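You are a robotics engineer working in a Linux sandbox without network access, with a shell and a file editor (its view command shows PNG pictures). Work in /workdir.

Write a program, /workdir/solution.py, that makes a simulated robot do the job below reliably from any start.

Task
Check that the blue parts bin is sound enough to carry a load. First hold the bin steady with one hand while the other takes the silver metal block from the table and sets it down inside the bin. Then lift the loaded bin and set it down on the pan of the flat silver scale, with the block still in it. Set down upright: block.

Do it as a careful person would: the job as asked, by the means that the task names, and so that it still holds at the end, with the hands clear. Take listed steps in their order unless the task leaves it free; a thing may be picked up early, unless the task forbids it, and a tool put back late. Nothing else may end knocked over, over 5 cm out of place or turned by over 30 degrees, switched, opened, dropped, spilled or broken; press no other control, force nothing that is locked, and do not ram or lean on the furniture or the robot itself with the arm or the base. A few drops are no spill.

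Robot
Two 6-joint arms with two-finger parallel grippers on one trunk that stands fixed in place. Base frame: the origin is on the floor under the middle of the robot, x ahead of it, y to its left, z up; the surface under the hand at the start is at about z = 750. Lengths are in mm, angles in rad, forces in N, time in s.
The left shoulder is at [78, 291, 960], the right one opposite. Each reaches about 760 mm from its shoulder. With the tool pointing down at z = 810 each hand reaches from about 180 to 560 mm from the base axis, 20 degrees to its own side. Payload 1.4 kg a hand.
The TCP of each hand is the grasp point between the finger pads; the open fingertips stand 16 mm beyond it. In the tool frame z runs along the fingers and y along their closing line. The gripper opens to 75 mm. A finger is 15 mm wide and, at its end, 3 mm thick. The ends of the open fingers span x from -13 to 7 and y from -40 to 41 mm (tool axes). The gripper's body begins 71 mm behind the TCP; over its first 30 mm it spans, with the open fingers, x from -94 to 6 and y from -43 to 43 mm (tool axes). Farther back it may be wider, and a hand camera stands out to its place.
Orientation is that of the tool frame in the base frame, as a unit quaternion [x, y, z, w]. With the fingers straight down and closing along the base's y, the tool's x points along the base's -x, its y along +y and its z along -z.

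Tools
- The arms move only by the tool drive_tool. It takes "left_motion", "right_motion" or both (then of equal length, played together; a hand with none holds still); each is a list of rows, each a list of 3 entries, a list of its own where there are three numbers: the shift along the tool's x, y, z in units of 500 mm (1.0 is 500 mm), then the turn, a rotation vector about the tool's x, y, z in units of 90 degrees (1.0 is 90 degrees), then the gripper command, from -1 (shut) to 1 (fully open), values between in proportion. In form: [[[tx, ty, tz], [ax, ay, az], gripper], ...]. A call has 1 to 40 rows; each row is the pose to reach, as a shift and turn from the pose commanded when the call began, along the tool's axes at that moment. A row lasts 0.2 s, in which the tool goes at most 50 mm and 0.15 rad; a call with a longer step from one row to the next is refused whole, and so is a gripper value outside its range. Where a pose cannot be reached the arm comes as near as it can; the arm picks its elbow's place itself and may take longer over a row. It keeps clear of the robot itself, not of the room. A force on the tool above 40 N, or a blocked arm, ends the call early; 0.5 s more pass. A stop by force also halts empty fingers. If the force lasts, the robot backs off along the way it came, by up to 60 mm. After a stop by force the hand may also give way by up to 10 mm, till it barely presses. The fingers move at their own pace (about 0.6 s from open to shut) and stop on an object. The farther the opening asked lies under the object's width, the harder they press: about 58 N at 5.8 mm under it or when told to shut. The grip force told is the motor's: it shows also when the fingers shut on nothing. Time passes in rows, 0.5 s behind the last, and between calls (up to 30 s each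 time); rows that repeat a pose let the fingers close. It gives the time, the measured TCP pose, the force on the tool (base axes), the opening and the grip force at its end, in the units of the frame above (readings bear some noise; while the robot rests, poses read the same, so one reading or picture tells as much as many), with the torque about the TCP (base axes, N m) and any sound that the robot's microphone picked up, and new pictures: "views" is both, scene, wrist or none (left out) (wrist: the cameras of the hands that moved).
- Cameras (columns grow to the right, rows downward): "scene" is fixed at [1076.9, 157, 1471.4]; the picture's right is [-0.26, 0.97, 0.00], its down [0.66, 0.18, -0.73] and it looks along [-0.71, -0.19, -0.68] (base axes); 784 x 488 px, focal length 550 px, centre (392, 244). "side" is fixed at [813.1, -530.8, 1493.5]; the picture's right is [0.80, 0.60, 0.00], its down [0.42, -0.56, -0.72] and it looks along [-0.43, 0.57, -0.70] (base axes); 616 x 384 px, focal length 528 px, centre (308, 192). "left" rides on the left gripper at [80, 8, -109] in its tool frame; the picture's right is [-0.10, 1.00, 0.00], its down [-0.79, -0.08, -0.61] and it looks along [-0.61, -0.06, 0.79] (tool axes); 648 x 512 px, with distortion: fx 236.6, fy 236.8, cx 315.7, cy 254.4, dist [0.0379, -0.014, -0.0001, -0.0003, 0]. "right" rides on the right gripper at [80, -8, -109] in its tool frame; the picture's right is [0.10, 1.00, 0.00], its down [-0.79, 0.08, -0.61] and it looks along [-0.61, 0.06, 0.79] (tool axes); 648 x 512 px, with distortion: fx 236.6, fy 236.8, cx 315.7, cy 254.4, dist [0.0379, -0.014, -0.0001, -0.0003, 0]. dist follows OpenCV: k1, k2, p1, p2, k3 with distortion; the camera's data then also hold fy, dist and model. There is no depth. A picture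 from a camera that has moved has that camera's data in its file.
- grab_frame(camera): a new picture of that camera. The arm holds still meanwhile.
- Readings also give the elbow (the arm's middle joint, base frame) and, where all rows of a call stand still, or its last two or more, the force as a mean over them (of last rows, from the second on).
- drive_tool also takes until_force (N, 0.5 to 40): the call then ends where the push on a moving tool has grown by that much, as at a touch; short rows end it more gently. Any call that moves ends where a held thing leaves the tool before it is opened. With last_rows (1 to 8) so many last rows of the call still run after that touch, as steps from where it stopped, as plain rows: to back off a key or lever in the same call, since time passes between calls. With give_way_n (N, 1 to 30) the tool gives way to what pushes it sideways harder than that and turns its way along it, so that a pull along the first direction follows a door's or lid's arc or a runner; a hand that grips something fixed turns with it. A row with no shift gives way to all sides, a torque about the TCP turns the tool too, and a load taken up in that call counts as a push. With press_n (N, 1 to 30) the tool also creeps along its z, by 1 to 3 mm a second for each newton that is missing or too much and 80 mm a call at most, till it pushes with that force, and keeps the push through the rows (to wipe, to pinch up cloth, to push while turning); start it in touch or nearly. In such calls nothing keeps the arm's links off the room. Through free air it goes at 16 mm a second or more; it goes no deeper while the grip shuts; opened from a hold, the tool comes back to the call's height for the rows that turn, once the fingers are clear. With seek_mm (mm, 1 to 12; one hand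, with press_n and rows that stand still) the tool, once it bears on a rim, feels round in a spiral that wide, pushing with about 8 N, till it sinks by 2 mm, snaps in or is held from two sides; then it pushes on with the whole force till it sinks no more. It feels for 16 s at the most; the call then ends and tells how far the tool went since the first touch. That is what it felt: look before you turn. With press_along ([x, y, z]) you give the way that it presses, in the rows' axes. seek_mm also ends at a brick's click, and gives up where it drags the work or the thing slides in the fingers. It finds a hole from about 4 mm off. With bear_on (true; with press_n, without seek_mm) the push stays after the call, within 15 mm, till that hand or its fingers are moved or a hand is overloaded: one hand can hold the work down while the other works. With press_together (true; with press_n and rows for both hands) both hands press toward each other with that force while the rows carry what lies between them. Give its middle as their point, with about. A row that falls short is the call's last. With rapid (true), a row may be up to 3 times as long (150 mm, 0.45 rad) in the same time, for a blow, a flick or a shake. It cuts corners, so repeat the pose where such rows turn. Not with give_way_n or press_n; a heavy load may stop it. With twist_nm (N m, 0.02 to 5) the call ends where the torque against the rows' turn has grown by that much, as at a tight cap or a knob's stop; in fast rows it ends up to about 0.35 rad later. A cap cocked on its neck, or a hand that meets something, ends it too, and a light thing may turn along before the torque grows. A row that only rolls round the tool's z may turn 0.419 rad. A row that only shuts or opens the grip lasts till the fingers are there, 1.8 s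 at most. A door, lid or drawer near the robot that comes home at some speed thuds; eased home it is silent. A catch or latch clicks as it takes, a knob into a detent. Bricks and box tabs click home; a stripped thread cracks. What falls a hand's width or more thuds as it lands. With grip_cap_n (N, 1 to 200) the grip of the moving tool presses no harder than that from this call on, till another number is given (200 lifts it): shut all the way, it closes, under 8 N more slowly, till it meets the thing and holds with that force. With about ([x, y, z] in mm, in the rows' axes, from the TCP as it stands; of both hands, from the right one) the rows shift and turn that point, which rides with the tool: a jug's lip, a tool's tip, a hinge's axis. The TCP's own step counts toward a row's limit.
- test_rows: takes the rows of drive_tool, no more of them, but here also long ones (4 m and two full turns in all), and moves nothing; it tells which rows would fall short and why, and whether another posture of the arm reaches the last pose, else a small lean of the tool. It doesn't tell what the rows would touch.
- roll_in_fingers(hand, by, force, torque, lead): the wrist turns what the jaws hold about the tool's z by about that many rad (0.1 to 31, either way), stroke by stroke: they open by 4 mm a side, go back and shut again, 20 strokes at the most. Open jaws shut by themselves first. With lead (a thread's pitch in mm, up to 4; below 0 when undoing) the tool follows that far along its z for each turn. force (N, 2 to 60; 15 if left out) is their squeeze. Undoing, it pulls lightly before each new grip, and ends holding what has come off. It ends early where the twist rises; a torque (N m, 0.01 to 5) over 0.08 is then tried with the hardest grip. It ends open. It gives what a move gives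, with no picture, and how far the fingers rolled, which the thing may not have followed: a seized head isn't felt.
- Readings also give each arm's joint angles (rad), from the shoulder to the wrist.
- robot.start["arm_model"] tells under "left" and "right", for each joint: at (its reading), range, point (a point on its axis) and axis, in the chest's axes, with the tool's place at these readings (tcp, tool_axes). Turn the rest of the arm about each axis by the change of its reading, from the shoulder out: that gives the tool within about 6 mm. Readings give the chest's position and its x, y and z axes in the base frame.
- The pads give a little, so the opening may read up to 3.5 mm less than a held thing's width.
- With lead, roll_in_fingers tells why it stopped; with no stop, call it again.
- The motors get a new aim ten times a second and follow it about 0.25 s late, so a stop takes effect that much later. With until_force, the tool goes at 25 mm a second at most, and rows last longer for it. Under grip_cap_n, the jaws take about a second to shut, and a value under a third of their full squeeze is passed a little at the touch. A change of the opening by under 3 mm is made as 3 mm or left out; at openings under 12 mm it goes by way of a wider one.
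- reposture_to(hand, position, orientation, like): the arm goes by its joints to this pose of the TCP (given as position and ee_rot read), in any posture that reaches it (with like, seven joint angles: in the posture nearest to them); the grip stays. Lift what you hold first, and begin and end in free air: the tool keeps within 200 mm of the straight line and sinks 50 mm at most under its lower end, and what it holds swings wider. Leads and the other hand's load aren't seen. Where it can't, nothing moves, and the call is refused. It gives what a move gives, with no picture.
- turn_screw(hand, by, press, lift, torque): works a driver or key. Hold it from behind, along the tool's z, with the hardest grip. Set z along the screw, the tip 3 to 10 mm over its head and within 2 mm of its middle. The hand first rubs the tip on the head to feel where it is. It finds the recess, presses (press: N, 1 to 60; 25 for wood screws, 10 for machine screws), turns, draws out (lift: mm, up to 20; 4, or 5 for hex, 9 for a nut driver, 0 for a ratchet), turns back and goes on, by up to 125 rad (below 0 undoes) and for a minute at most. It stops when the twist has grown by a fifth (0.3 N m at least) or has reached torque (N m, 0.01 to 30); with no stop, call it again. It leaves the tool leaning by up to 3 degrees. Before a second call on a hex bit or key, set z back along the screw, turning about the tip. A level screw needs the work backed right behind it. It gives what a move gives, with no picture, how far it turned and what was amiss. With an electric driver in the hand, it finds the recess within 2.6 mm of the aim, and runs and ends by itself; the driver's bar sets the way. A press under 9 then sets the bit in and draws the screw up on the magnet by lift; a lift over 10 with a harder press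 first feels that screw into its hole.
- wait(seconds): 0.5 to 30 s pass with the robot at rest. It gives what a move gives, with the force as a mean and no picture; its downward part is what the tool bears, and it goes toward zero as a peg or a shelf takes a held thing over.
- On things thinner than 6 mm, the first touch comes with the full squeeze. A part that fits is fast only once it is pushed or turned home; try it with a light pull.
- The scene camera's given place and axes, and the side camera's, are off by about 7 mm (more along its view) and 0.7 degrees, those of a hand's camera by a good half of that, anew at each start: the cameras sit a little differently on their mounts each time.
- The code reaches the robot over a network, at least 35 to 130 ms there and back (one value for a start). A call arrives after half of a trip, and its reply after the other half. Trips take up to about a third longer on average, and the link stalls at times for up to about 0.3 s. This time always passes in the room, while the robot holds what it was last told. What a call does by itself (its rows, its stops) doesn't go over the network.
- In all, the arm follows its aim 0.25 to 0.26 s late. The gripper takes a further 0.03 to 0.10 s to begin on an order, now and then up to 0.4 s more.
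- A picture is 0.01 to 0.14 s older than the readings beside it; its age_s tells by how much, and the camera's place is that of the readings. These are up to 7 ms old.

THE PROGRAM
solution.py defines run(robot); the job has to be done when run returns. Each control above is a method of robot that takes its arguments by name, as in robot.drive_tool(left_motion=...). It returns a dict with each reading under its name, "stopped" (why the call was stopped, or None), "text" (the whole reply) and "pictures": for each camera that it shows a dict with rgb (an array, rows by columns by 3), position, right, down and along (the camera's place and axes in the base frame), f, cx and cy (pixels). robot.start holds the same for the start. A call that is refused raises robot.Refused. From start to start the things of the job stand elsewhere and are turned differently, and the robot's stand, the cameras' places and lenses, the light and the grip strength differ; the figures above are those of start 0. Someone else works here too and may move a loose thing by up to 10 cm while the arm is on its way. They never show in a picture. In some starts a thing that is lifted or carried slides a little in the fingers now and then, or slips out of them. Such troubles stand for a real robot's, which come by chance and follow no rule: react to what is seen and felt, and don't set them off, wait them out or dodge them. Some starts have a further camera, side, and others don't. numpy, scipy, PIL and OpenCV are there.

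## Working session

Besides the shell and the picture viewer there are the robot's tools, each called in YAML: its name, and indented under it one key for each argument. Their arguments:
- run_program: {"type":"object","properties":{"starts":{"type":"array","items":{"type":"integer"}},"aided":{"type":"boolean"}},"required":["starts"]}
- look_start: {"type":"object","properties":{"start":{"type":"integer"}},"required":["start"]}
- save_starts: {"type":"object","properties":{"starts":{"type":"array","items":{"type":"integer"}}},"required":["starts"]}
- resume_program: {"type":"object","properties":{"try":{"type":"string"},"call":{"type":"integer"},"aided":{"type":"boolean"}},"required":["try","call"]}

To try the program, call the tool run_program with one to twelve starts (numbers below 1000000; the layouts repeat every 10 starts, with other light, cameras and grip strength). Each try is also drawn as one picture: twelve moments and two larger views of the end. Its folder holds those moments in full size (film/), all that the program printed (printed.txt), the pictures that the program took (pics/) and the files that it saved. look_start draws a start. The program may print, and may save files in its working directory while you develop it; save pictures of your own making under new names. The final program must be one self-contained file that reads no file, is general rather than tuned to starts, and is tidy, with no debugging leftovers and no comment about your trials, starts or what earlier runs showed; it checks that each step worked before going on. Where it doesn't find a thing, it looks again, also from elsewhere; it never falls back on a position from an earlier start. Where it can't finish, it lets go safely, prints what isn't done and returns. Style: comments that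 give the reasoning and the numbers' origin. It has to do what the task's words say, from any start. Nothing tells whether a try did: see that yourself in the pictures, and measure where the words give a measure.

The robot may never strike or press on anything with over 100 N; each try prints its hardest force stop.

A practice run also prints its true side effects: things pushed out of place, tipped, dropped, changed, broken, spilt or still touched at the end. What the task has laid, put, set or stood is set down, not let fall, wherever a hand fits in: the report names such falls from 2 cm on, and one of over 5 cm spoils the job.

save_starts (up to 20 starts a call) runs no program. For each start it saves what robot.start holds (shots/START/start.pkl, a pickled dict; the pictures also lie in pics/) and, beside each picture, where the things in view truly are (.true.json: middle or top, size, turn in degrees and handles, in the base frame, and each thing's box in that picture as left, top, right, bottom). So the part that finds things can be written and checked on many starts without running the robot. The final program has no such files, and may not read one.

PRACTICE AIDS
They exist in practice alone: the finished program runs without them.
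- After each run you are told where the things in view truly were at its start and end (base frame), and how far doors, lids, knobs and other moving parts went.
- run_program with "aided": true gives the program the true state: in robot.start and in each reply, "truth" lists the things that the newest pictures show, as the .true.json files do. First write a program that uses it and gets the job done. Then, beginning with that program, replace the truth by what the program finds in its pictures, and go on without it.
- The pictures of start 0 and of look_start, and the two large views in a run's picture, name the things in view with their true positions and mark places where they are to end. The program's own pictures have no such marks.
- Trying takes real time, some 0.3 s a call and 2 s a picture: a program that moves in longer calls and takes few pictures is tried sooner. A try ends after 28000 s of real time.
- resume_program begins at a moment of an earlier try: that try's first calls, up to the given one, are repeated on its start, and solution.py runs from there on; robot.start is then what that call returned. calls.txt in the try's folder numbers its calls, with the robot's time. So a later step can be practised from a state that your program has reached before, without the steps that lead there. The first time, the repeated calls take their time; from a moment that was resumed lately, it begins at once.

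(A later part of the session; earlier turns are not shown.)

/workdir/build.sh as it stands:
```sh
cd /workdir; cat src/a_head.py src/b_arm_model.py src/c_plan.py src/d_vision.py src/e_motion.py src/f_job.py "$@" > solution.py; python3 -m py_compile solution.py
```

run_program:
  starts: [100,101,102,103,104,105,106,107,108,109]

```text
start 100: the program ran to its end; ended at 108 s after 103 calls; force stops 0; side effects: none; picture: runs/022_start100/film.png
truly, at the start (base frame, mm): blue parts bin middle [491.0, -40.0, 812.0], turned -103.0 degrees; short test block middle [273.0, -115.0, 787.0], turned 56.0 degrees; cover bin top [491.0, -40.0, 754.0], turned -103.0 degrees; parts scale pan top [677.0, 143.0, 768.0], turned -135.0 degrees; usb stick middle [316.0, -340.0, 754.0], turned -65.0 degrees; parts scale tare button middle [565.0, 177.0, 769.0], slid to -0.0 (shut 0.0, open 2.0); speed dial middle [488.0, -350.0, 804.0], turned to 70.0 degrees (shut 0.0, open 70.0); emergency stop middle [534.0, -387.0, 815.0], slid to 0.0 (shut 0.0, open 7.0); probe button middle [517.0, -319.0, 798.0], slid to -0.0 (shut 0.0, open 3.0); cycle button middle [539.0, -337.0, 798.0], slid to -0.0 (shut 0.0, open 3.0); down button middle [538.0, -293.0, 798.0], slid to -0.0 (shut 0.0, open 3.0); up button middle [560.0, -312.0, 798.0], slid to -0.0 (shut 0.0, open 3.0); parts scale middle [665.0, 156.0, 759.0], turned -135.0 degrees; jog box middle [558.0, -330.0, 773.0], turned -129.0 degrees; power switch middle [573.0, -264.0, 798.0], turned to 20.0 degrees (shut 0.0, open 20.0)
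truly, at the end (base frame, mm): blue parts bin middle [681.0, 143.0, 830.0], turned -45.0 degrees; short test block middle [712.0, 172.0, 809.0], turned 120.0 degrees; usb stick middle [316.0, -340.0, 754.0], turned -65.0 degrees; speed dial middle [488.0, -350.0, 804.0], turned to 70.0 degrees (shut 0.0, open 70.0); probe button middle [517.0, -319.0, 798.0], slid to -0.0 (shut 0.0, open 3.0); emergency stop middle [534.0, -387.0, 815.0], slid to 0.0 (shut 0.0, open 7.0); down button middle [538.0, -293.0, 798.0], slid to -0.0 (shut 0.0, open 3.0); cycle button middle [539.0, -337.0, 798.0], slid to -0.0 (shut 0.0, open 3.0); up button middle [560.0, -312.0, 798.0], slid to -0.0 (shut 0.0, open 3.0); jog box middle [558.0, -330.0, 773.0], turned -129.0 degrees; power switch middle [573.0, -264.0, 798.0], turned to 20.0 degrees (shut 0.0, open 20.0); parts scale tare button middle [565.0, 177.0, 769.0], slid to -0.0 (shut 0.0, open 2.0); parts scale middle [665.0, 156.0, 759.0], turned -135.0 degrees
truly, parts that move: parts scale tare button slides from 0 (shut) to 2 (open) mm: -0 at the start, -0 to -0 on the way, -0 at the end; speed dial turns from 0 (shut) to 70 (open) degrees: 70 at the start, 70 to 70 on the way, 70 at the end; emergency stop slides from 0 (shut) to 7 (open) mm: 0 at the start, 0 to 0 on the way, 0 at the end; probe button slides from 0 (shut) to 3 (open) mm: -0 at the start, -0 to -0 on the way, -0 at the end; cycle button slides from 0 (shut) to 3 (open) mm: -0 at the start, -0 to -0 on the way, -0 at the end; down button slides from 0 (shut) to 3 (open) mm: -0 at the start, -0 to -0 on the way, -0 at the end; up button slides from 0 (shut) to 3 (open) mm: -0 at the start, -0 to -0 on the way, -0 at the end; power switch turns from 0 (shut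) to 20 (open) degrees: 20 at the start, 20 to 20 on the way, 20 at the end
Done: the bin stands on the scale's pan with the block upright in it.

start 101: the program ran to its end; ended at 195 s after 163 calls; force stops 0; side effects: none; picture: runs/022_start101/film.png
truly, at the start (base frame, mm): blue parts bin middle [523.0, 33.0, 812.0], turned 21.0 degrees; short test block middle [269.0, -54.0, 787.0], turned -87.0 degrees; cover bin top [523.0, 33.0, 754.0], turned 21.0 degrees; parts scale pan top [677.0, 214.0, 768.0], turned -135.0 degrees; usb stick middle [316.0, -269.0, 754.0], turned -65.0 degrees; speed dial middle [488.0, -279.0, 804.0], turned to 70.0 degrees (shut 0.0, open 70.0); probe button middle [517.0, -248.0, 798.0], slid to -0.0 (shut 0.0, open 3.0); down button middle [538.0, -223.0, 798.0], slid to -0.0 (shut 0.0, open 3.0); cycle button middle [539.0, -267.0, 798.0], slid to -0.0 (shut 0.0, open 3.0); power switch middle [573.0, -194.0, 798.0], turned to 20.0 degrees (shut 0.0, open 20.0); up button middle [560.0, -241.0, 798.0], slid to -0.0 (shut 0.0, open 3.0); emergency stop middle [534.0, -317.0, 815.0], slid to 0.0 (shut 0.0, open 7.0); jog box middle [558.0, -260.0, 773.0], turned -129.0 degrees; parts scale tare button middle [565.0, 248.0, 769.0], slid to -0.0 (shut 0.0, open 2.0); parts scale middle [665.0, 226.0, 759.0], turned -135.0 degrees
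truly, at the end (base frame, mm): blue parts bin middle [696.0, 220.0, 830.0], turned 21.0 degrees; short test block middle [760.0, 162.0, 809.0], turned -155.0 degrees; cover bin top [696.0, 220.0, 772.0], turned 21.0 degrees; parts scale pan top [677.0, 214.0, 768.0], turned -135.0 degrees; speed dial middle [488.0, -279.0, 804.0], turned to 70.0 degrees (shut 0.0, open 70.0); usb stick middle [316.0, -269.0, 754.0], turned -65.0 degrees; emergency stop middle [534.0, -317.0, 815.0], slid to 0.0 (shut 0.0, open 7.0); probe button middle [517.0, -248.0, 798.0], slid to -0.0 (shut 0.0, open 3.0); cycle button middle [539.0, -267.0, 798.0], slid to -0.0 (shut 0.0, open 3.0); down button middle [538.0, -223.0, 798.0], slid to -0.0 (shut 0.0, open 3.0); up button middle [560.0, -241.0, 798.0], slid to -0.0 (shut 0.0, open 3.0); jog box middle [558.0, -260.0, 773.0], turned -129.0 degrees; parts scale tare button middle [565.0, 248.0, 769.0], slid to -0.0 (shut 0.0, open 2.0); power switch middle [573.0, -194.0, 798.0], turned to 20.0 degrees (shut 0.0, open 20.0); parts scale middle [665.0, 226.0, 759.0], turned -135.0 degrees
truly, parts that move: speed dial turns from 0 (shut) to 70 (open) degrees: 70 at the start, 70 to 70 on the way, 70 at the end; probe button slides from 0 (shut) to 3 (open) mm: -0 at the start, -0 to -0 on the way, -0 at the end; down button slides from 0 (shut) to 3 (open) mm: -0 at the start, -0 to -0 on the way, -0 at the end; cycle button slides from 0 (shut) to 3 (open) mm: -0 at the start, -0 to -0 on the way, -0 at the end; power switch turns from 0 (shut) to 20 (open) degrees: 20 at the start, 20 to 20 on the way, 20 at the end; up button slides from 0 (shut) to 3 (open) mm: -0 at the start, -0 to -0 on the way, -0 at the end; emergency stop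 slides from 0 (shut) to 7 (open) mm: 0 at the start, 0 to 0 on the way, 0 at the end; parts scale tare button slides from 0 (shut) to 2 (open) mm: -0 at the start, -0 to -0 on the way, -0 at the end
Trouble: it slipped out of the left hand.
Trouble: it slipped out of the left hand.
Done: the bin stands on the scale's pan with the block upright in it.

start 102: the program ran to its end; ended at 109 s after 104 calls; force stops 0; side effects: none; picture: runs/022_start102/film.png
truly, at the start (base frame, mm): blue parts bin middle [557.0, -27.0, 812.0], turned 28.0 degrees; short test block middle [474.0, -175.0, 787.0], turned -11.0 degrees; cover bin top [557.0, -27.0, 754.0], turned 28.0 degrees; parts scale pan top [713.0, 108.0, 768.0], turned -135.0 degrees; usb stick middle [352.0, -375.0, 754.0], turned -65.0 degrees; parts scale tare button middle [600.0, 142.0, 769.0], slid to -0.0 (shut 0.0, open 2.0); speed dial middle [523.0, -385.0, 804.0], turned to 70.0 degrees (shut 0.0, open 70.0); probe button middle [552.0, -354.0, 798.0], slid to -0.0 (shut 0.0, open 3.0); down button middle [573.0, -329.0, 798.0], slid to -0.0 (shut 0.0, open 3.0); power switch middle [609.0, -299.0, 798.0], turned to 20.0 degrees (shut 0.0, open 20.0); cycle button middle [575.0, -372.0, 798.0], slid to -0.0 (shut 0.0, open 3.0); up button middle [595.0, -347.0, 798.0], slid to -0.0 (shut 0.0, open 3.0); jog box middle [593.0, -366.0, 773.0], turned -129.0 degrees; emergency stop middle [569.0, -423.0, 815.0], slid to 0.0 (shut 0.0, open 7.0); parts scale middle [700.0, 120.0, 759.0], turned -135.0 degrees
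truly, at the end (base frame, mm): blue parts bin middle [731.0, 108.0, 830.0], turned 26.0 degrees; short test block middle [751.0, 66.0, 809.0], turned 24.0 degrees; cover bin top [731.0, 108.0, 772.0], turned 26.0 degrees; parts scale pan top [713.0, 108.0, 768.0], turned -135.0 degrees; usb stick middle [352.0, -375.0, 754.0], turned -65.0 degrees; speed dial middle [523.0, -385.0, 804.0], turned to 70.0 degrees (shut 0.0, open 70.0); probe button middle [552.0, -354.0, 798.0], slid to -0.0 (shut 0.0, open 3.0); down button middle [573.0, -329.0, 798.0], slid to -0.0 (shut 0.0, open 3.0); emergency stop middle [569.0, -423.0, 815.0], slid to 0.0 (shut 0.0, open 7.0); cycle button middle [575.0, -372.0, 798.0], slid to -0.0 (shut 0.0, open 3.0); up button middle [595.0, -347.0, 798.0], slid to -0.0 (shut 0.0, open 3.0); power switch middle [609.0, -299.0, 798.0], turned to 20.0 degrees (shut 0.0, open 20.0); jog box middle [593.0, -366.0, 773.0], turned -129.0 degrees; parts scale tare button middle [600.0, 142.0, 769.0], slid to -0.0 (shut 0.0, open 2.0)
truly, parts that move: parts scale tare button slides from 0 (shut) to 2 (open) mm: -0 at the start, -0 to -0 on the way, -0 at the end; speed dial turns from 0 (shut) to 70 (open) degrees: 70 at the start, 70 to 70 on the way, 70 at the end; probe button slides from 0 (shut) to 3 (open) mm: -0 at the start, -0 to -0 on the way, -0 at the end; down button slides from 0 (shut) to 3 (open) mm: -0 at the start, -0 to -0 on the way, -0 at the end; power switch turns from 0 (shut) to 20 (open) degrees: 20 at the start, 20 to 20 on the way, 20 at the end; cycle button slides from 0 (shut) to 3 (open) mm: -0 at the start, -0 to -0 on the way, -0 at the end; up button slides from 0 (shut) to 3 (open) mm: -0 at the start, -0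 to -0 on the way, -0 at the end; emergency stop slides from 0 (shut) to 7 (open) mm: 0 at the start, 0 to 0 on the way, 0 at the end
Done: the bin stands on the scale's pan with the block upright in it.

start 103: the program ran to its end; ended at 123 s after 111 calls; force stops 0; side effects: none; picture: runs/022_start103/film.png
truly, at the start (base frame, mm): blue parts bin middle [413.0, -61.0, 812.0], turned -160.0 degrees; short test block middle [228.0, -272.0, 787.0], turned 118.0 degrees; cover bin top [413.0, -61.0, 754.0], turned -160.0 degrees; parts scale pan top [677.0, 72.0, 768.0], turned -135.0 degrees; usb stick middle [316.0, -411.0, 754.0], turned -65.0 degrees; down button middle [538.0, -364.0, 798.0], slid to -0.0 (shut 0.0, open 3.0); probe button middle [517.0, -390.0, 798.0], slid to -0.0 (shut 0.0, open 3.0); speed dial middle [488.0, -421.0, 804.0], turned to 70.0 degrees (shut 0.0, open 70.0); power switch middle [573.0, -335.0, 798.0], turned to 20.0 degrees (shut 0.0, open 20.0); up button middle [560.0, -382.0, 798.0], slid to -0.0 (shut 0.0, open 3.0); cycle button middle [539.0, -408.0, 798.0], slid to -0.0 (shut 0.0, open 3.0); jog box middle [558.0, -401.0, 773.0], turned -129.0 degrees; emergency stop middle [534.0, -458.0, 815.0], slid to 0.0 (shut 0.0, open 7.0); parts scale tare button middle [565.0, 107.0, 769.0], slid to -0.0 (shut 0.0, open 2.0)
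truly, at the end (base frame, mm): blue parts bin middle [682.0, 70.0, 830.0], turned -170.0 degrees; short test block middle [694.0, 44.0, 809.0], turned -170.0 degrees; cover bin top [682.0, 70.0, 772.0], turned -170.0 degrees; parts scale pan top [677.0, 72.0, 768.0], turned -135.0 degrees; usb stick middle [316.0, -411.0, 754.0], turned -65.0 degrees; speed dial middle [488.0, -421.0, 804.0], turned to 70.0 degrees (shut 0.0, open 70.0); probe button middle [517.0, -390.0, 798.0], slid to -0.0 (shut 0.0, open 3.0); down button middle [538.0, -364.0, 798.0], slid to -0.0 (shut 0.0, open 3.0); cycle button middle [539.0, -408.0, 798.0], slid to -0.0 (shut 0.0, open 3.0); up button middle [560.0, -382.0, 798.0], slid to -0.0 (shut 0.0, open 3.0); emergency stop middle [534.0, -458.0, 815.0], slid to 0.0 (shut 0.0, open 7.0); power switch middle [573.0, -335.0, 798.0], turned to 20.0 degrees (shut 0.0, open 20.0); jog box middle [558.0, -401.0, 773.0], turned -129.0 degrees; parts scale tare button middle [565.0, 107.0, 769.0], slid to -0.0 (shut 0.0, open 2.0)
truly, parts that move: down button slides from 0 (shut) to 3 (open) mm: -0 at the start, -0 to -0 on the way, -0 at the end; probe button slides from 0 (shut) to 3 (open) mm: -0 at the start, -0 to -0 on the way, -0 at the end; speed dial turns from 0 (shut) to 70 (open) degrees: 70 at the start, 70 to 70 on the way, 70 at the end; power switch turns from 0 (shut) to 20 (open) degrees: 20 at the start, 20 to 20 on the way, 20 at the end; up button slides from 0 (shut) to 3 (open) mm: -0 at the start, -0 to -0 on the way, -0 at the end; cycle button slides from 0 (shut) to 3 (open) mm: -0 at the start, -0 to -0 on the way, -0 at the end; emergency stop slides from 0 (shut) to 7 (open) mm: 0 at the start, 0 to 0 on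 the way, 0 at the end; parts scale tare button slides from 0 (shut) to 2 (open) mm: -0 at the start, -0 to -0 on the way, -0 at the end
Done: the bin stands on the scale's pan with the block upright in it.

start 104: the program ran to its end; ended at 871 s after 597 calls; force stops 0; side effects: short block tipped; probe button was pressed out of turn; short block was dropped, not set down; short test block was let fall 10 cm into its place; picture: runs/022_start104/film.png
truly, at the start (base frame, mm): blue parts bin middle [491.0, -57.0, 812.0], turned 77.0 degrees; short test block middle [359.0, -187.0, 787.0], turned -56.0 degrees; cover bin top [491.0, -57.0, 754.0], turned 77.0 degrees; parts scale pan top [677.0, 143.0, 768.0], turned -135.0 degrees; usb stick middle [316.0, -340.0, 754.0], turned -65.0 degrees; speed dial middle [488.0, -350.0, 804.0], turned to 70.0 degrees (shut 0.0, open 70.0); probe button middle [517.0, -319.0, 798.0], slid to -0.0 (shut 0.0, open 3.0); down button middle [538.0, -293.0, 798.0], slid to -0.0 (shut 0.0, open 3.0); power switch middle [573.0, -264.0, 798.0], turned to 20.0 degrees (shut 0.0, open 20.0); cycle button middle [539.0, -337.0, 798.0], slid to -0.0 (shut 0.0, open 3.0); up button middle [560.0, -312.0, 798.0], slid to -0.0 (shut 0.0, open 3.0); jog box middle [558.0, -330.0, 773.0], turned -129.0 degrees; emergency stop middle [534.0, -387.0, 815.0], slid to 0.0 (shut 0.0, open 7.0); parts scale tare button middle [565.0, 177.0, 769.0], slid to -0.0 (shut 0.0, open 2.0); parts scale middle [665.0, 156.0, 759.0], turned -135.0 degrees
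truly, at the end (base frame, mm): blue parts bin middle [460.0, 73.0, 812.0], turned 73.0 degrees; short test block middle [193.0, -129.0, 768.0], turned -19.0 degrees; cover bin top [460.0, 73.0, 754.0], turned 73.0 degrees; parts scale pan top [677.0, 143.0, 768.0], turned -135.0 degrees; usb stick middle [316.0, -340.0, 754.0], turned -65.0 degrees; speed dial middle [488.0, -350.0, 804.0], turned to 70.0 degrees (shut 0.0, open 70.0); probe button middle [517.0, -319.0, 798.0], slid to -0.0 (shut 0.0, open 3.0); emergency stop middle [534.0, -387.0, 815.0], slid to 0.0 (shut 0.0, open 7.0); down button middle [538.0, -293.0, 798.0], slid to -0.0 (shut 0.0, open 3.0); cycle button middle [539.0, -337.0, 798.0], slid to -0.0 (shut 0.0, open 3.0); up button middle [560.0, -312.0, 798.0], slid to -0.0 (shut 0.0, open 3.0); jog box middle [558.0, -330.0, 773.0], turned -129.0 degrees; power switch middle [573.0, -264.0, 798.0], turned to 20.0 degrees (shut 0.0, open 20.0); parts scale tare button middle [565.0, 178.0, 769.0], slid to -0.0 (shut 0.0, open 2.0); parts scale middle [665.0, 156.0, 759.0], turned -135.0 degrees
truly, parts that move: speed dial turns from 0 (shut) to 70 (open) degrees: 70 at the start, 70 to 70 on the way, 70 at the end; probe button slides from 0 (shut) to 3 (open) mm: -0 at the start, -0 to -0 on the way, -0 at the end; down button slides from 0 (shut) to 3 (open) mm: -0 at the start, -0 to -0 on the way, -0 at the end; power switch turns from 0 (shut) to 20 (open) degrees: 20 at the start, 20 to 20 on the way, 20 at the end; cycle button slides from 0 (shut) to 3 (open) mm: -0 at the start, -0 to -0 on the way, -0 at the end; up button slides from 0 (shut) to 3 (open) mm: -0 at the start, -0 to -0 on the way, -0 at the end; emergency stop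 slides from 0 (shut) to 7 (open) mm: 0 at the start, 0 to 0 on the way, 0 at the end; parts scale tare button slides from 0 (shut) to 2 (open) mm: -0 at the start, -0 to -0 on the way, -0 at the end
Trouble: it slipped out of the right hand.
Trouble: it slipped out of the right hand.
Trouble: it slipped out of the right hand.
Trouble: it slipped out of the right hand.
Trouble: the block is not where it was.
Trouble: it slipped out of the right hand.
Trouble: something holds the right hand back.
While clearing the hands: something holds the right hand back.
While clearing the hands: something holds the right hand back.
While clearing the hands: something holds the right hand back.
While clearing the hands: something holds the right hand back.
While clearing the hands: something holds the right hand back.
Trouble: the block can't be loaded, and there is no better place for the bin.
While clearing the hands: something holds the right hand back.
While clearing the hands: something holds the right hand back.
While clearing the hands: something holds the right hand back.
While clearing the hands: something holds the right hand back.
While clearing the hands: something holds the right hand back.
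Trouble: the right hand has no free way.
While clearing the hands: something holds the right hand back.
While clearing the hands: something holds the right hand back.
While clearing the hands: something holds the right hand back.
While clearing the hands: something holds the right hand back.
While clearing the hands: something holds the right hand back.
Trouble: the right arm stopped: stopped in row 15 (right hand): the arm was blocked (forearm on something outside); the commanded pose is now the measured one.
Trouble: the block is not where it was.
Trouble: the block is not where it was.
Trouble: the block is not where it was.
Trouble: the block is not where it was.
Trouble: the block is not where it was.
Trouble: the block is not where it was.
Trouble: the block is not where it was.
Trouble: the block is not where it was.
Trouble: the block is not where it was.
Trouble: the block is not where it was.
Trouble: the block is not where it was.
Not done: the block does not stand in the bin, and the loaded bin is not on the scale's pan.

start 105: the program ran to its end; ended at 166 s after 143 calls; force stops 0; side effects: none; picture: runs/022_start105/film.png
truly, at the start (base frame, mm): blue parts bin middle [438.0, -13.0, 812.0], turned -115.0 degrees; short test block middle [259.0, -96.0, 787.0], turned -86.0 degrees; cover bin top [438.0, -13.0, 754.0], turned -115.0 degrees; parts scale pan top [677.0, 143.0, 768.0], turned -135.0 degrees; parts scale tare button middle [565.0, 178.0, 769.0], slid to -0.0 (shut 0.0, open 2.0); usb stick middle [316.0, -340.0, 754.0], turned -65.0 degrees; speed dial middle [488.0, -350.0, 804.0], turned to 70.0 degrees (shut 0.0, open 70.0); down button middle [538.0, -293.0, 798.0], slid to -0.0 (shut 0.0, open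 3.0); probe button middle [517.0, -319.0, 798.0], slid to -0.0 (shut 0.0, open 3.0); power switch middle [573.0, -264.0, 798.0], turned to 20.0 degrees (shut 0.0, open 20.0); up button middle [560.0, -311.0, 798.0], slid to -0.0 (shut 0.0, open 3.0); cycle button middle [539.0, -337.0, 798.0], slid to -0.0 (shut 0.0, open 3.0); parts scale middle [665.0, 156.0, 759.0], turned -135.0 degrees
truly, at the end (base frame, mm): blue parts bin middle [682.0, 137.0, 830.0], turned -47.0 degrees; short test block middle [723.0, 156.0, 809.0], turned -46.0 degrees; speed dial middle [488.0, -350.0, 804.0], turned to 70.0 degrees (shut 0.0, open 70.0); usb stick middle [316.0, -340.0, 754.0], turned -65.0 degrees; probe button middle [517.0, -319.0, 798.0], slid to -0.0 (shut 0.0, open 3.0); emergency stop middle [534.0, -387.0, 815.0], slid to 0.0 (shut 0.0, open 7.0); down button middle [538.0, -293.0, 798.0], slid to -0.0 (shut 0.0, open 3.0); cycle button middle [539.0, -337.0, 798.0], slid to -0.0 (shut 0.0, open 3.0); up button middle [560.0, -311.0, 798.0], slid to -0.0 (shut 0.0, open 3.0); jog box middle [558.0, -330.0, 773.0], turned -129.0 degrees; power switch middle [573.0, -264.0, 798.0], turned to 20.0 degrees (shut 0.0, open 20.0); parts scale middle [665.0, 156.0, 759.0], turned -135.0 degrees
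truly, parts that move: parts scale tare button slides from 0 (shut) to 2 (open) mm: -0 at the start, -0 to -0 on the way, -0 at the end; speed dial turns from 0 (shut) to 70 (open) degrees: 70 at the start, 70 to 70 on the way, 70 at the end; down button slides from 0 (shut) to 3 (open) mm: -0 at the start, -0 to -0 on the way, -0 at the end; probe button slides from 0 (shut) to 3 (open) mm: -0 at the start, -0 to -0 on the way, -0 at the end; power switch turns from 0 (shut) to 20 (open) degrees: 20 at the start, 20 to 20 on the way, 20 at the end; up button slides from 0 (shut) to 3 (open) mm: -0 at the start, -0 to -0 on the way, -0 at the end; cycle button slides from 0 (shut) to 3 (open) mm: -0 at the start, -0 to -0 on the way, -0 at the end; emergency stop slides from 0 (shut) to 7 (open) mm: 0 at the start, 0 to 0 on the way, 0 at the end
Trouble: it slipped out of the left hand.
Done: the bin stands on the scale's pan with the block upright in it.

start 106: the program ran to its end; ended at 128 s after 123 calls; force stops 0; side effects: none; picture: runs/022_start106/film.png
truly, at the start (base frame, mm): blue parts bin middle [467.0, 5.0, 812.0], turned 36.0 degrees; short test block middle [269.0, -102.0, 787.0], turned -166.0 degrees; cover bin top [467.0, 5.0, 754.0], turned 36.0 degrees; parts scale pan top [677.0, 143.0, 768.0], turned -135.0 degrees; usb stick middle [316.0, -340.0, 754.0], turned -65.0 degrees; speed dial middle [488.0, -350.0, 804.0], turned to 70.0 degrees (shut 0.0, open 70.0); parts scale tare button middle [565.0, 178.0, 769.0], slid to -0.0 (shut 0.0, open 2.0); probe button middle [517.0, -319.0, 798.0], slid to -0.0 (shut 0.0, open 3.0); down button middle [538.0, -293.0, 798.0], slid to -0.0 (shut 0.0, open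 3.0); power switch middle [573.0, -264.0, 798.0], turned to 20.0 degrees (shut 0.0, open 20.0); cycle button middle [539.0, -337.0, 798.0], slid to -0.0 (shut 0.0, open 3.0); up button middle [560.0, -311.0, 798.0], slid to -0.0 (shut 0.0, open 3.0); jog box middle [558.0, -330.0, 773.0], turned -129.0 degrees; emergency stop middle [534.0, -387.0, 815.0], slid to 0.0 (shut 0.0, open 7.0); parts scale middle [665.0, 156.0, 759.0], turned -135.0 degrees
truly, at the end (base frame, mm): blue parts bin middle [689.0, 135.0, 830.0], turned 133.0 degrees; short test block middle [725.0, 166.0, 809.0], turned -152.0 degrees; cover bin top [689.0, 135.0, 772.0], turned 133.0 degrees; parts scale pan top [677.0, 143.0, 768.0], turned -135.0 degrees; usb stick middle [316.0, -340.0, 754.0], turned -65.0 degrees; speed dial middle [488.0, -350.0, 804.0], turned to 70.0 degrees (shut 0.0, open 70.0); probe button middle [517.0, -319.0, 798.0], slid to -0.0 (shut 0.0, open 3.0); emergency stop middle [534.0, -387.0, 815.0], slid to 0.0 (shut 0.0, open 7.0); down button middle [538.0, -293.0, 798.0], slid to -0.0 (shut 0.0, open 3.0); cycle button middle [539.0, -337.0, 798.0], slid to -0.0 (shut 0.0, open 3.0); up button middle [560.0, -311.0, 798.0], slid to -0.0 (shut 0.0, open 3.0); jog box middle [558.0, -330.0, 773.0], turned -129.0 degrees; power switch middle [573.0, -264.0, 798.0], turned to 20.0 degrees (shut 0.0, open 20.0); parts scale tare button middle [565.0, 178.0, 769.0], slid to -0.0 (shut 0.0, open 2.0)
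truly, parts that move: speed dial turns from 0 (shut) to 70 (open) degrees: 70 at the start, 70 to 70 on the way, 70 at the end; parts scale tare button slides from 0 (shut) to 2 (open) mm: -0 at the start, -0 to -0 on the way, -0 at the end; probe button slides from 0 (shut) to 3 (open) mm: -0 at the start, -0 to -0 on the way, -0 at the end; down button slides from 0 (shut) to 3 (open) mm: -0 at the start, -0 to -0 on the way, -0 at the end; power switch turns from 0 (shut) to 20 (open) degrees: 20 at the start, 20 to 20 on the way, 20 at the end; cycle button slides from 0 (shut) to 3 (open) mm: -0 at the start, -0 to -0 on the way, -0 at the end; up button slides from 0 (shut) to 3 (open) mm: -0 at the start, -0 to -0 on the way, -0 at the end; emergency stop slides from 0 (shut) to 7 (open) mm: 0 at the start, 0 to 0 on the way, 0 at the end
Done: the bin stands on the scale's pan with the block upright in it.

start 107: the program ran to its end; ended at 3583 s after 1483 calls; force stops 0; side effects: none; picture: runs/022_start107/film.png
truly, at the start (base frame, mm): blue parts bin middle [440.0, -71.0, 812.0], turned -97.0 degrees; short test block middle [486.0, -202.0, 787.0], turned 49.0 degrees; cover bin top [440.0, -71.0, 754.0], turned -97.0 degrees; parts scale pan top [578.0, 180.0, 768.0], turned -90.0 degrees; parts scale tare button middle [474.0, 125.0, 769.0], slid to -0.0 (shut 0.0, open 2.0); parts scale middle [560.0, 180.0, 759.0], turned -90.0 degrees
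truly, at the end (base frame, mm): blue parts bin middle [587.0, -214.0, 813.0], turned -89.0 degrees; short test block middle [489.0, -309.0, 787.0], turned 91.0 degrees; cover bin top [587.0, -214.0, 754.0], turned -89.0 degrees; parts scale pan top [578.0, 180.0, 768.0], turned -90.0 degrees; parts scale tare button middle [474.0, 125.0, 769.0], slid to -0.0 (shut 0.0, open 2.0); parts scale middle [560.0, 180.0, 759.0], turned -90.0 degrees; usb stick middle [664.0, -417.0, 754.0], turned -20.0 degrees
truly, parts that move: parts scale tare button slides from 0 (shut) to 2 (open) mm: -0 at the start, -0 to -0 on the way, -0 at the end; power switch turns from 0 (shut) to 20 (open) degrees: 20 at the start, 20 to 20 on the way, 20 at the end; down button slides from 0 (shut) to 3 (open) mm: -0 at the start, -0 to -0 on the way, -0 at the end; up button slides from 0 (shut) to 3 (open) mm: -0 at the start, -0 to -0 on the way, -0 at the end; probe button slides from 0 (shut) to 3 (open) mm: -0 at the start, -0 to -0 on the way, -0 at the end; cycle button slides from 0 (shut) to 3 (open) mm: -0 at the start, -0 to -0 on the way, -0 at the end; speed dial turns from 0 (shut) to 70 (open) degrees: 70 at the start, 70 to 70 on the way, 70 at the end; emergency stop slides from 0 (shut) to 7 (open) mm: 0 at the start, 0 to 0 on the way, 0 at the end
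Trouble: the bin is not where it was.
Trouble: something holds the left hand back.
While clearing the hands: something holds the left hand back.
While clearing the hands: something holds the left hand back.
While clearing the hands: something holds the left hand back.
While clearing the hands: something holds the left hand back.
While clearing the hands: something holds the left hand back.
Trouble: the left hand did not get hold of the bin.
Trouble: the block is out of reach or sight in the bin.
Trouble: the block is out of reach or sight in the bin.
Trouble: the block is out of reach or sight in the bin.
Trouble: the block is out of reach or sight in the bin.
Trouble: the block is out of reach or sight in the bin.
Trouble: the block is out of reach or sight in the bin.
Trouble: the block is out of reach or sight in the bin.
Trouble: the block is out of reach or sight in the bin.
Trouble: the block is out of reach or sight in the bin.
Trouble: the block is out of reach or sight in the bin.
Trouble: the block is out of reach or sight in the bin.
Trouble: the block is out of reach or sight in the bin.
Trouble: the block is out of reach or sight in the bin.
Trouble: the block is out of reach or sight in the bin.
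Trouble: the block is out of reach or sight in the bin.
Trouble: the block is out of reach or sight in the bin.
Trouble: the block is out of reach or sight in the bin.
Trouble: the block is out of reach or sight in the bin.
Trouble: the block is out of reach or sight in the bin.
Not done: the block does not stand in the bin, and the loaded bin is not on the scale's pan.

start 108: the program ran to its end; ended at 118 s after 119 calls; force stops 0; side effects: none; picture: runs/022_start108/film.png
truly, at the start (base frame, mm): blue parts bin middle [445.0, -28.0, 812.0], turned -158.0 degrees; short test block middle [316.0, -151.0, 787.0], turned -83.0 degrees; cover bin top [445.0, -28.0, 754.0], turned -158.0 degrees; parts scale pan top [713.0, 107.0, 768.0], turned -135.0 degrees; usb stick middle [352.0, -375.0, 754.0], turned -65.0 degrees; speed dial middle [523.0, -385.0, 804.0], turned to 70.0 degrees (shut 0.0, open 70.0); probe button middle [552.0, -354.0, 798.0], slid to -0.0 (shut 0.0, open 3.0); down button middle [573.0, -329.0, 798.0], slid to -0.0 (shut 0.0, open 3.0); power switch middle [608.0, -300.0, 798.0], turned to 20.0 degrees (shut 0.0, open 20.0); cycle button middle [575.0, -373.0, 798.0], slid to -0.0 (shut 0.0, open 3.0); up button middle [595.0, -347.0, 798.0], slid to -0.0 (shut 0.0, open 3.0); parts scale tare button middle [600.0, 142.0, 769.0], slid to -0.0 (shut 0.0, open 2.0); jog box middle [593.0, -366.0, 773.0], turned -129.0 degrees; emergency stop middle [569.0, -423.0, 815.0], slid to 0.0 (shut 0.0, open 7.0); parts scale middle [700.0, 120.0, 759.0], turned -135.0 degrees
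truly, at the end (base frame, mm): blue parts bin middle [732.0, 139.0, 830.0], turned -148.0 degrees; short test block middle [756.0, 129.0, 809.0], turned -149.0 degrees; parts scale pan top [713.0, 107.0, 768.0], turned -135.0 degrees; usb stick middle [352.0, -375.0, 754.0], turned -65.0 degrees; speed dial middle [523.0, -385.0, 804.0], turned to 70.0 degrees (shut 0.0, open 70.0); probe button middle [552.0, -354.0, 798.0], slid to -0.0 (shut 0.0, open 3.0); down button middle [573.0, -329.0, 798.0], slid to -0.0 (shut 0.0, open 3.0); cycle button middle [575.0, -373.0, 798.0], slid to -0.0 (shut 0.0, open 3.0); emergency stop middle [569.0, -423.0, 815.0], slid to 0.0 (shut 0.0, open 7.0); up button middle [595.0, -347.0, 798.0], slid to -0.0 (shut 0.0, open 3.0); power switch middle [608.0, -300.0, 798.0], turned to 20.0 degrees (shut 0.0, open 20.0); jog box middle [593.0, -366.0, 773.0], turned -129.0 degrees; parts scale tare button middle [600.0, 142.0, 769.0], slid to -0.0 (shut 0.0, open 2.0)
truly, parts that move: speed dial turns from 0 (shut) to 70 (open) degrees: 70 at the start, 70 to 70 on the way, 70 at the end; probe button slides from 0 (shut) to 3 (open) mm: -0 at the start, -0 to -0 on the way, -0 at the end; down button slides from 0 (shut) to 3 (open) mm: -0 at the start, -0 to -0 on the way, -0 at the end; power switch turns from 0 (shut) to 20 (open) degrees: 20 at the start, 20 to 20 on the way, 20 at the end; cycle button slides from 0 (shut) to 3 (open) mm: -0 at the start, -0 to -0 on the way, -0 at the end; up button slides from 0 (shut) to 3 (open) mm: -0 at the start, -0 to -0 on the way, -0 at the end; parts scale tare button slides from 0 (shut) to 2 (open) mm: -0 at the start, -0 to -0 on the way, -0 at the end; emergency stop slides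 from 0 (shut) to 7 (open) mm: 0 at the start, 0 to 0 on the way, 0 at the end
Done: the bin stands on the scale's pan with the block upright in it.

start 109: the program ran to its end; ended at 116 s after 108 calls; force stops 0; side effects: none; picture: runs/022_start109/film.png
truly, at the start (base frame, mm): blue parts bin middle [474.0, 4.0, 812.0], turned -132.0 degrees; short test block middle [313.0, -159.0, 787.0], turned -174.0 degrees; cover bin top [474.0, 4.0, 754.0], turned -132.0 degrees; parts scale pan top [677.0, 143.0, 768.0], turned -135.0 degrees; usb stick middle [316.0, -340.0, 754.0], turned -65.0 degrees; speed dial middle [488.0, -350.0, 804.0], turned to 70.0 degrees (shut 0.0, open 70.0); probe button middle [517.0, -319.0, 798.0], slid to -0.0 (shut 0.0, open 3.0); down button middle [538.0, -293.0, 798.0], slid to -0.0 (shut 0.0, open 3.0); parts scale tare button middle [565.0, 178.0, 769.0], slid to -0.0 (shut 0.0, open 2.0); power switch middle [573.0, -264.0, 798.0], turned to 20.0 degrees (shut 0.0, open 20.0); cycle button middle [539.0, -337.0, 798.0], slid to -0.0 (shut 0.0, open 3.0); up button middle [560.0, -311.0, 798.0], slid to -0.0 (shut 0.0, open 3.0); jog box middle [558.0, -330.0, 773.0], turned -129.0 degrees; emergency stop middle [534.0, -387.0, 815.0], slid to 0.0 (shut 0.0, open 7.0); parts scale middle [665.0, 156.0, 759.0], turned -135.0 degrees
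truly, at the end (base frame, mm): blue parts bin middle [686.0, 147.0, 830.0], turned -167.0 degrees; short test block middle [697.0, 103.0, 809.0], turned 104.0 degrees; cover bin top [686.0, 147.0, 772.0], turned -167.0 degrees; parts scale pan top [677.0, 143.0, 768.0], turned -135.0 degrees; usb stick middle [316.0, -340.0, 754.0], turned -65.0 degrees; speed dial middle [488.0, -350.0, 804.0], turned to 70.0 degrees (shut 0.0, open 70.0); probe button middle [517.0, -319.0, 798.0], slid to -0.0 (shut 0.0, open 3.0); emergency stop middle [534.0, -387.0, 815.0], slid to 0.0 (shut 0.0, open 7.0); down button middle [538.0, -293.0, 798.0], slid to -0.0 (shut 0.0, open 3.0); cycle button middle [539.0, -337.0, 798.0], slid to -0.0 (shut 0.0, open 3.0); up button middle [560.0, -311.0, 798.0], slid to -0.0 (shut 0.0, open 3.0); power switch middle [573.0, -264.0, 798.0], turned to 20.0 degrees (shut 0.0, open 20.0); jog box middle [558.0, -330.0, 773.0], turned -129.0 degrees; parts scale tare button middle [565.0, 178.0, 769.0], slid to -0.0 (shut 0.0, open 2.0); parts scale middle [665.0, 156.0, 759.0], turned -135.0 degrees
truly, parts that move: speed dial turns from 0 (shut) to 70 (open) degrees: 70 at the start, 70 to 70 on the way, 70 at the end; probe button slides from 0 (shut) to 3 (open) mm: -0 at the start, -0 to -0 on the way, -0 at the end; down button slides from 0 (shut) to 3 (open) mm: -0 at the start, -0 to -0 on the way, -0 at the end; parts scale tare button slides from 0 (shut) to 2 (open) mm: -0 at the start, -0 to -0 on the way, -0 at the end; power switch turns from 0 (shut) to 20 (open) degrees: 20 at the start, 20 to 20 on the way, 20 at the end; cycle button slides from 0 (shut) to 3 (open) mm: -0 at the start, -0 to -0 on the way, -0 at the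 end; up button slides from 0 (shut) to 3 (open) mm: -0 at the start, -0 to -0 on the way, -0 at the end; emergency stop slides from 0 (shut) to 7 (open) mm: 0 at the start, 0 to 0 on the way, 0 at the end
Done: the bin stands on the scale's pan with the block upright in it.
```

View /workdir/runs/022_start104/film.png

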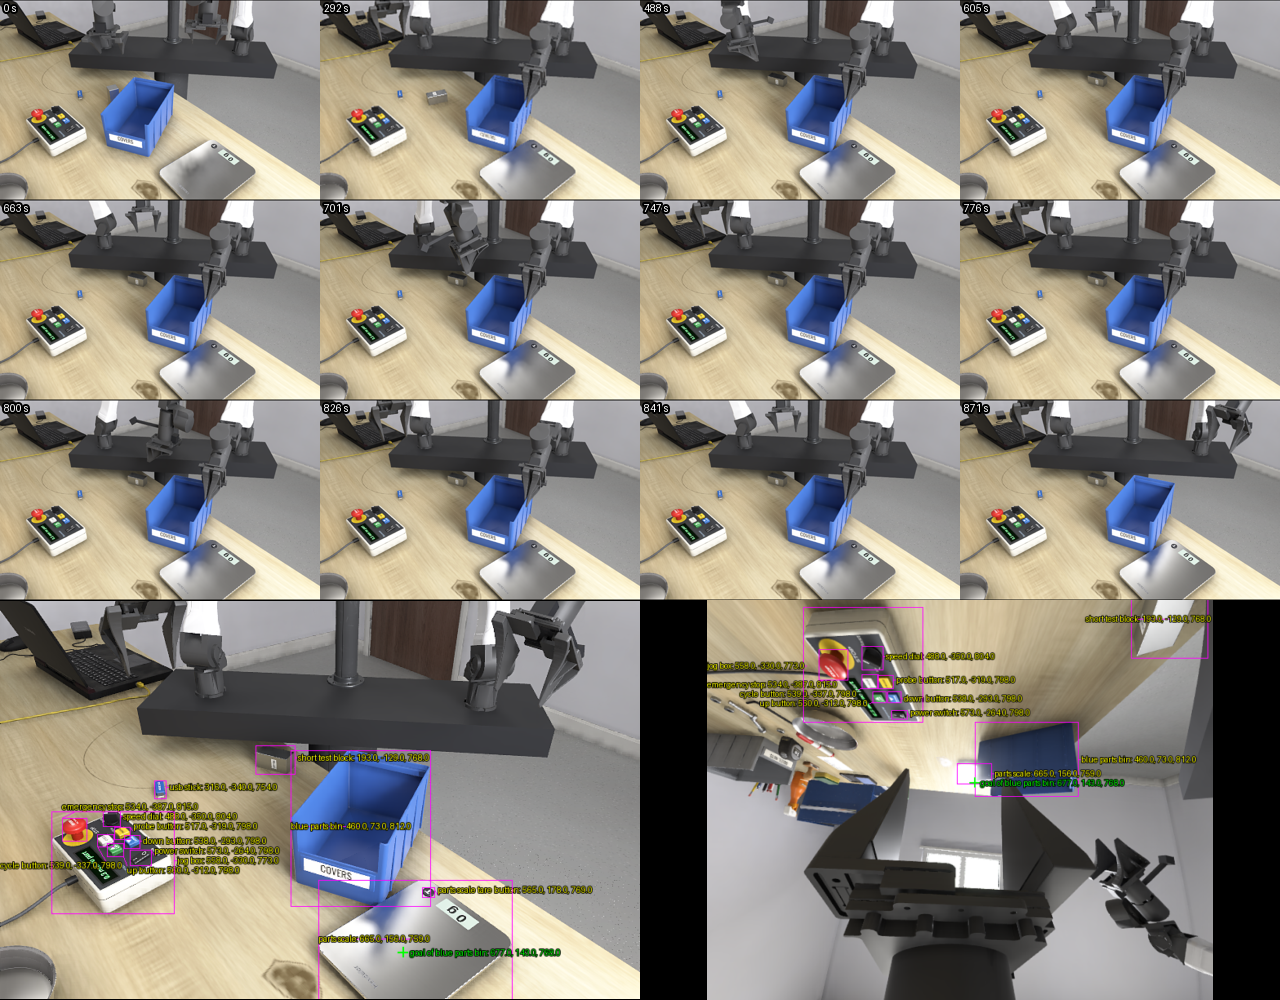

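View /workdir/runs/022_start107/film.png

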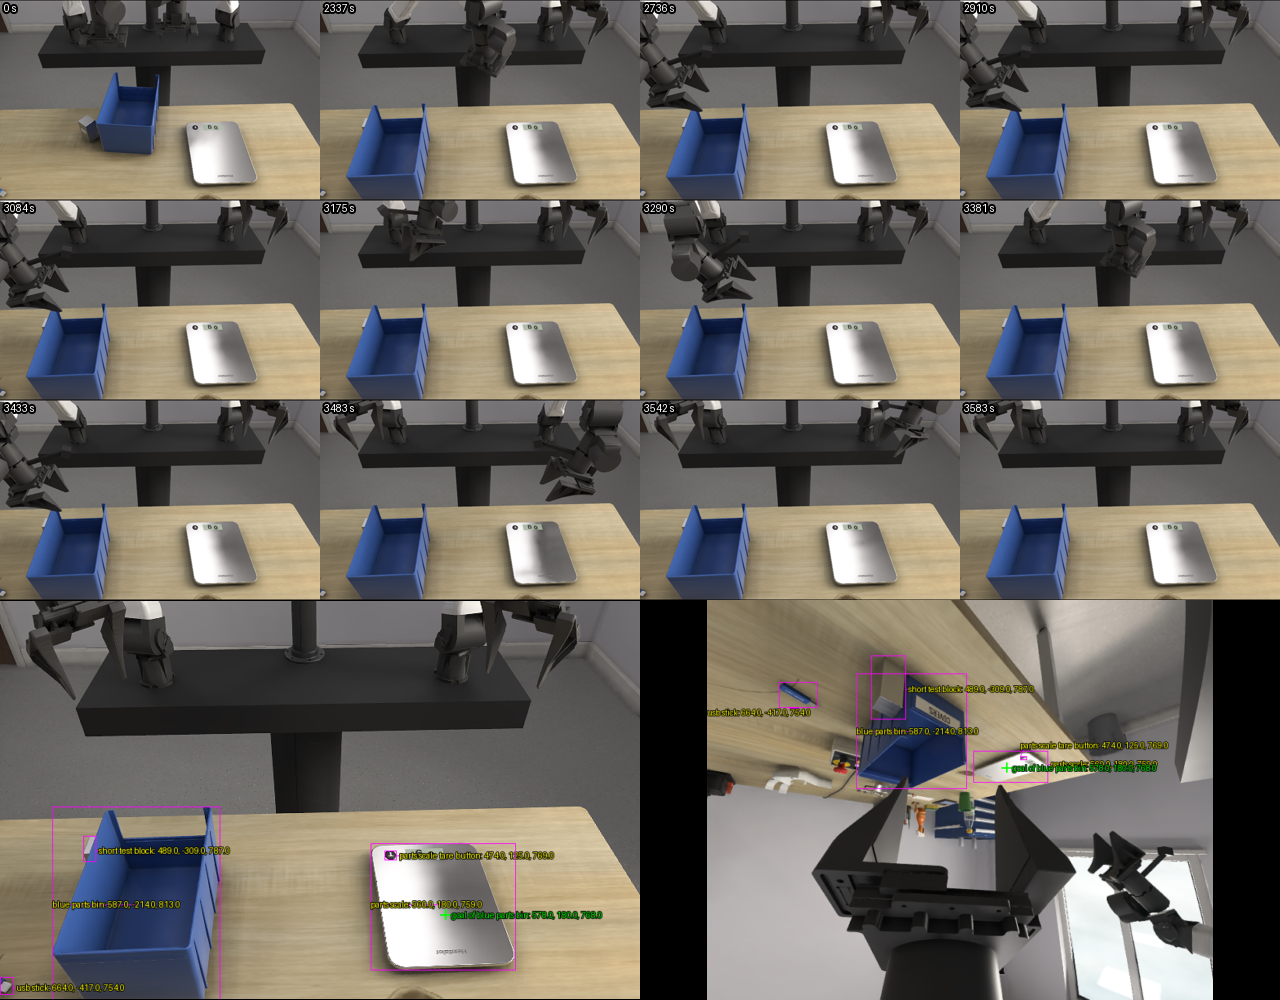

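```bash
cd /workdir; ls runs/022_start104 runs/022_start104/pics | head -20; sed -n 1,12p runs/022_start107/calls.txt | cut -c1-200; echo "FAULT=(); ROUNDS=8" > v/fault.py; sh build.sh devwrap.py v/fault.py
```

```text
runs/022_start104:
calls.txt
film
film.png
pics
printed.txt
solution.py

runs/022_start104/pics:
000_left.json
000_left.png
000_right.json
000_right.png
000_scene.json
000_scene.png
000_side.json
000_side.png
004_scene.json
004_scene.png
005_side.json
1 10.2 s drive_tool
2 12.6 s drive_tool
3 12.8 s grab_frame
4 12.9 s grab_frame
5 13.1 s grab_frame
6 16.2 s drive_tool
7 16.3 s grab_frame
8 16.5 s grab_frame
9 16.6 s grab_frame
10 20.8 s drive_tool
11 20.9 s grab_frame
12 21.1 s grab_frame
```

run_program:
  starts: [104,107]
  aided: true

```text
start 104: the program ran to its end; ended at 122 s after 104 calls; force stops 0; side effects: none; picture: runs/023_start104/film.png
truly, at the start (base frame, mm): blue parts bin middle [491.0, -57.0, 812.0], turned 77.0 degrees; short test block middle [359.0, -187.0, 787.0], turned -56.0 degrees; cover bin top [491.0, -57.0, 754.0], turned 77.0 degrees; parts scale pan top [677.0, 143.0, 768.0], turned -135.0 degrees; usb stick middle [316.0, -340.0, 754.0], turned -65.0 degrees; speed dial middle [488.0, -350.0, 804.0], turned to 70.0 degrees (shut 0.0, open 70.0); probe button middle [517.0, -319.0, 798.0], slid to -0.0 (shut 0.0, open 3.0); down button middle [538.0, -293.0, 798.0], slid to -0.0 (shut 0.0, open 3.0); power switch middle [573.0, -264.0, 798.0], turned to 20.0 degrees (shut 0.0, open 20.0); cycle button middle [539.0, -337.0, 798.0], slid to -0.0 (shut 0.0, open 3.0); up button middle [560.0, -312.0, 798.0], slid to -0.0 (shut 0.0, open 3.0); jog box middle [558.0, -330.0, 773.0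], turned -129.0 degrees; emergency stop middle [534.0, -387.0, 815.0], slid to 0.0 (shut 0.0, open 7.0); parts scale tare button middle [565.0, 177.0, 769.0], slid to -0.0 (shut 0.0, open 2.0); parts scale middle [665.0, 156.0, 759.0], turned -135.0 degrees
truly, at the end (base frame, mm): blue parts bin middle [678.0, 141.0, 830.0], turned 137.0 degrees; short test block middle [709.0, 186.0, 809.0], turned 112.0 degrees; cover bin top [678.0, 141.0, 772.0], turned 137.0 degrees; parts scale pan top [677.0, 143.0, 768.0], turned -135.0 degrees; usb stick middle [316.0, -340.0, 754.0], turned -65.0 degrees; speed dial middle [488.0, -350.0, 804.0], turned to 70.0 degrees (shut 0.0, open 70.0); probe button middle [517.0, -319.0, 798.0], slid to -0.0 (shut 0.0, open 3.0); emergency stop middle [534.0, -387.0, 815.0], slid to 0.0 (shut 0.0, open 7.0); down button middle [538.0, -293.0, 798.0], slid to -0.0 (shut 0.0, open 3.0); cycle button middle [539.0, -337.0, 798.0], slid to -0.0 (shut 0.0, open 3.0); up button middle [560.0, -312.0, 798.0], slid to -0.0 (shut 0.0, open 3.0); jog box middle [558.0, -330.0, 773.0], turned -129.0 degrees; power switch middle [573.0, -264.0, 798.0], turned to 20.0 degrees (shut 0.0, open 20.0); parts scale tare button middle [565.0, 177.0, 769.0], slid to -0.0 (shut 0.0, open 2.0); parts scale middle [665.0, 156.0, 759.0], turned -135.0 degrees
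truly, parts that move: speed dial turns from 0 (shut) to 70 (open) degrees: 70 at the start, 70 to 70 on the way, 70 at the end; probe button slides from 0 (shut) to 3 (open) mm: -0 at the start, -0 to -0 on the way, -0 at the end; down button slides from 0 (shut) to 3 (open) mm: -0 at the start, -0 to -0 on the way, -0 at the end; power switch turns from 0 (shut) to 20 (open) degrees: 20 at the start, 20 to 20 on the way, 20 at the end; cycle button slides from 0 (shut) to 3 (open) mm: -0 at the start, -0 to -0 on the way, -0 at the end; up button slides from 0 (shut) to 3 (open) mm: -0 at the start, -0 to -0 on the way, -0 at the end; emergency stop slides from 0 (shut) to 7 (open) mm: 0 at the start, 0 to 0 on the way, 0 at the end; parts scale tare button slides from 0 (shut) to 2 (open) mm: -0 at the start, -0 to -0 on the way, -0 at the end
Done: the bin stands on the scale's pan with the block upright in it.

start 107: the program ran to its end; ended at 183 s after 158 calls; force stops 0; side effects: none; picture: runs/023_start107/film.png
truly, at the start (base frame, mm): blue parts bin middle [440.0, -71.0, 812.0], turned -97.0 degrees; short test block middle [486.0, -202.0, 787.0], turned 49.0 degrees; cover bin top [440.0, -71.0, 754.0], turned -97.0 degrees; parts scale pan top [578.0, 180.0, 768.0], turned -90.0 degrees; parts scale tare button middle [474.0, 125.0, 769.0], slid to -0.0 (shut 0.0, open 2.0); parts scale middle [560.0, 180.0, 759.0], turned -90.0 degrees
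truly, at the end (base frame, mm): blue parts bin middle [578.0, 180.0, 830.0], turned -137.0 degrees; short test block middle [586.0, 158.0, 809.0], turned -4.0 degrees; cover bin top [578.0, 180.0, 772.0], turned -137.0 degrees; parts scale pan top [578.0, 180.0, 768.0], turned -90.0 degrees; parts scale tare button middle [474.0, 125.0, 769.0], slid to -0.0 (shut 0.0, open 2.0); parts scale middle [560.0, 180.0, 759.0], turned -90.0 degrees; usb stick middle [664.0, -417.0, 754.0], turned -20.0 degrees
truly, parts that move: parts scale tare button slides from 0 (shut) to 2 (open) mm: -0 at the start, -0 to -0 on the way, -0 at the end; power switch turns from 0 (shut) to 20 (open) degrees: 20 at the start, 20 to 20 on the way, 20 at the end; down button slides from 0 (shut) to 3 (open) mm: -0 at the start, -0 to -0 on the way, -0 at the end; speed dial turns from 0 (shut) to 70 (open) degrees: 70 at the start, 70 to 70 on the way, 70 at the end; probe button slides from 0 (shut) to 3 (open) mm: -0 at the start, -0 to -0 on the way, -0 at the end; cycle button slides from 0 (shut) to 3 (open) mm: -0 at the start, -0 to -0 on the way, -0 at the end; up button slides from 0 (shut) to 3 (open) mm: -0 at the start, -0 to -0 on the way, -0 at the end; emergency stop slides from 0 (shut) to 7 (open) mm: 0 at the start, 0 to 0 on the way, 0 at the end
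Done: the bin stands on the scale's pan with the block upright in it.
```

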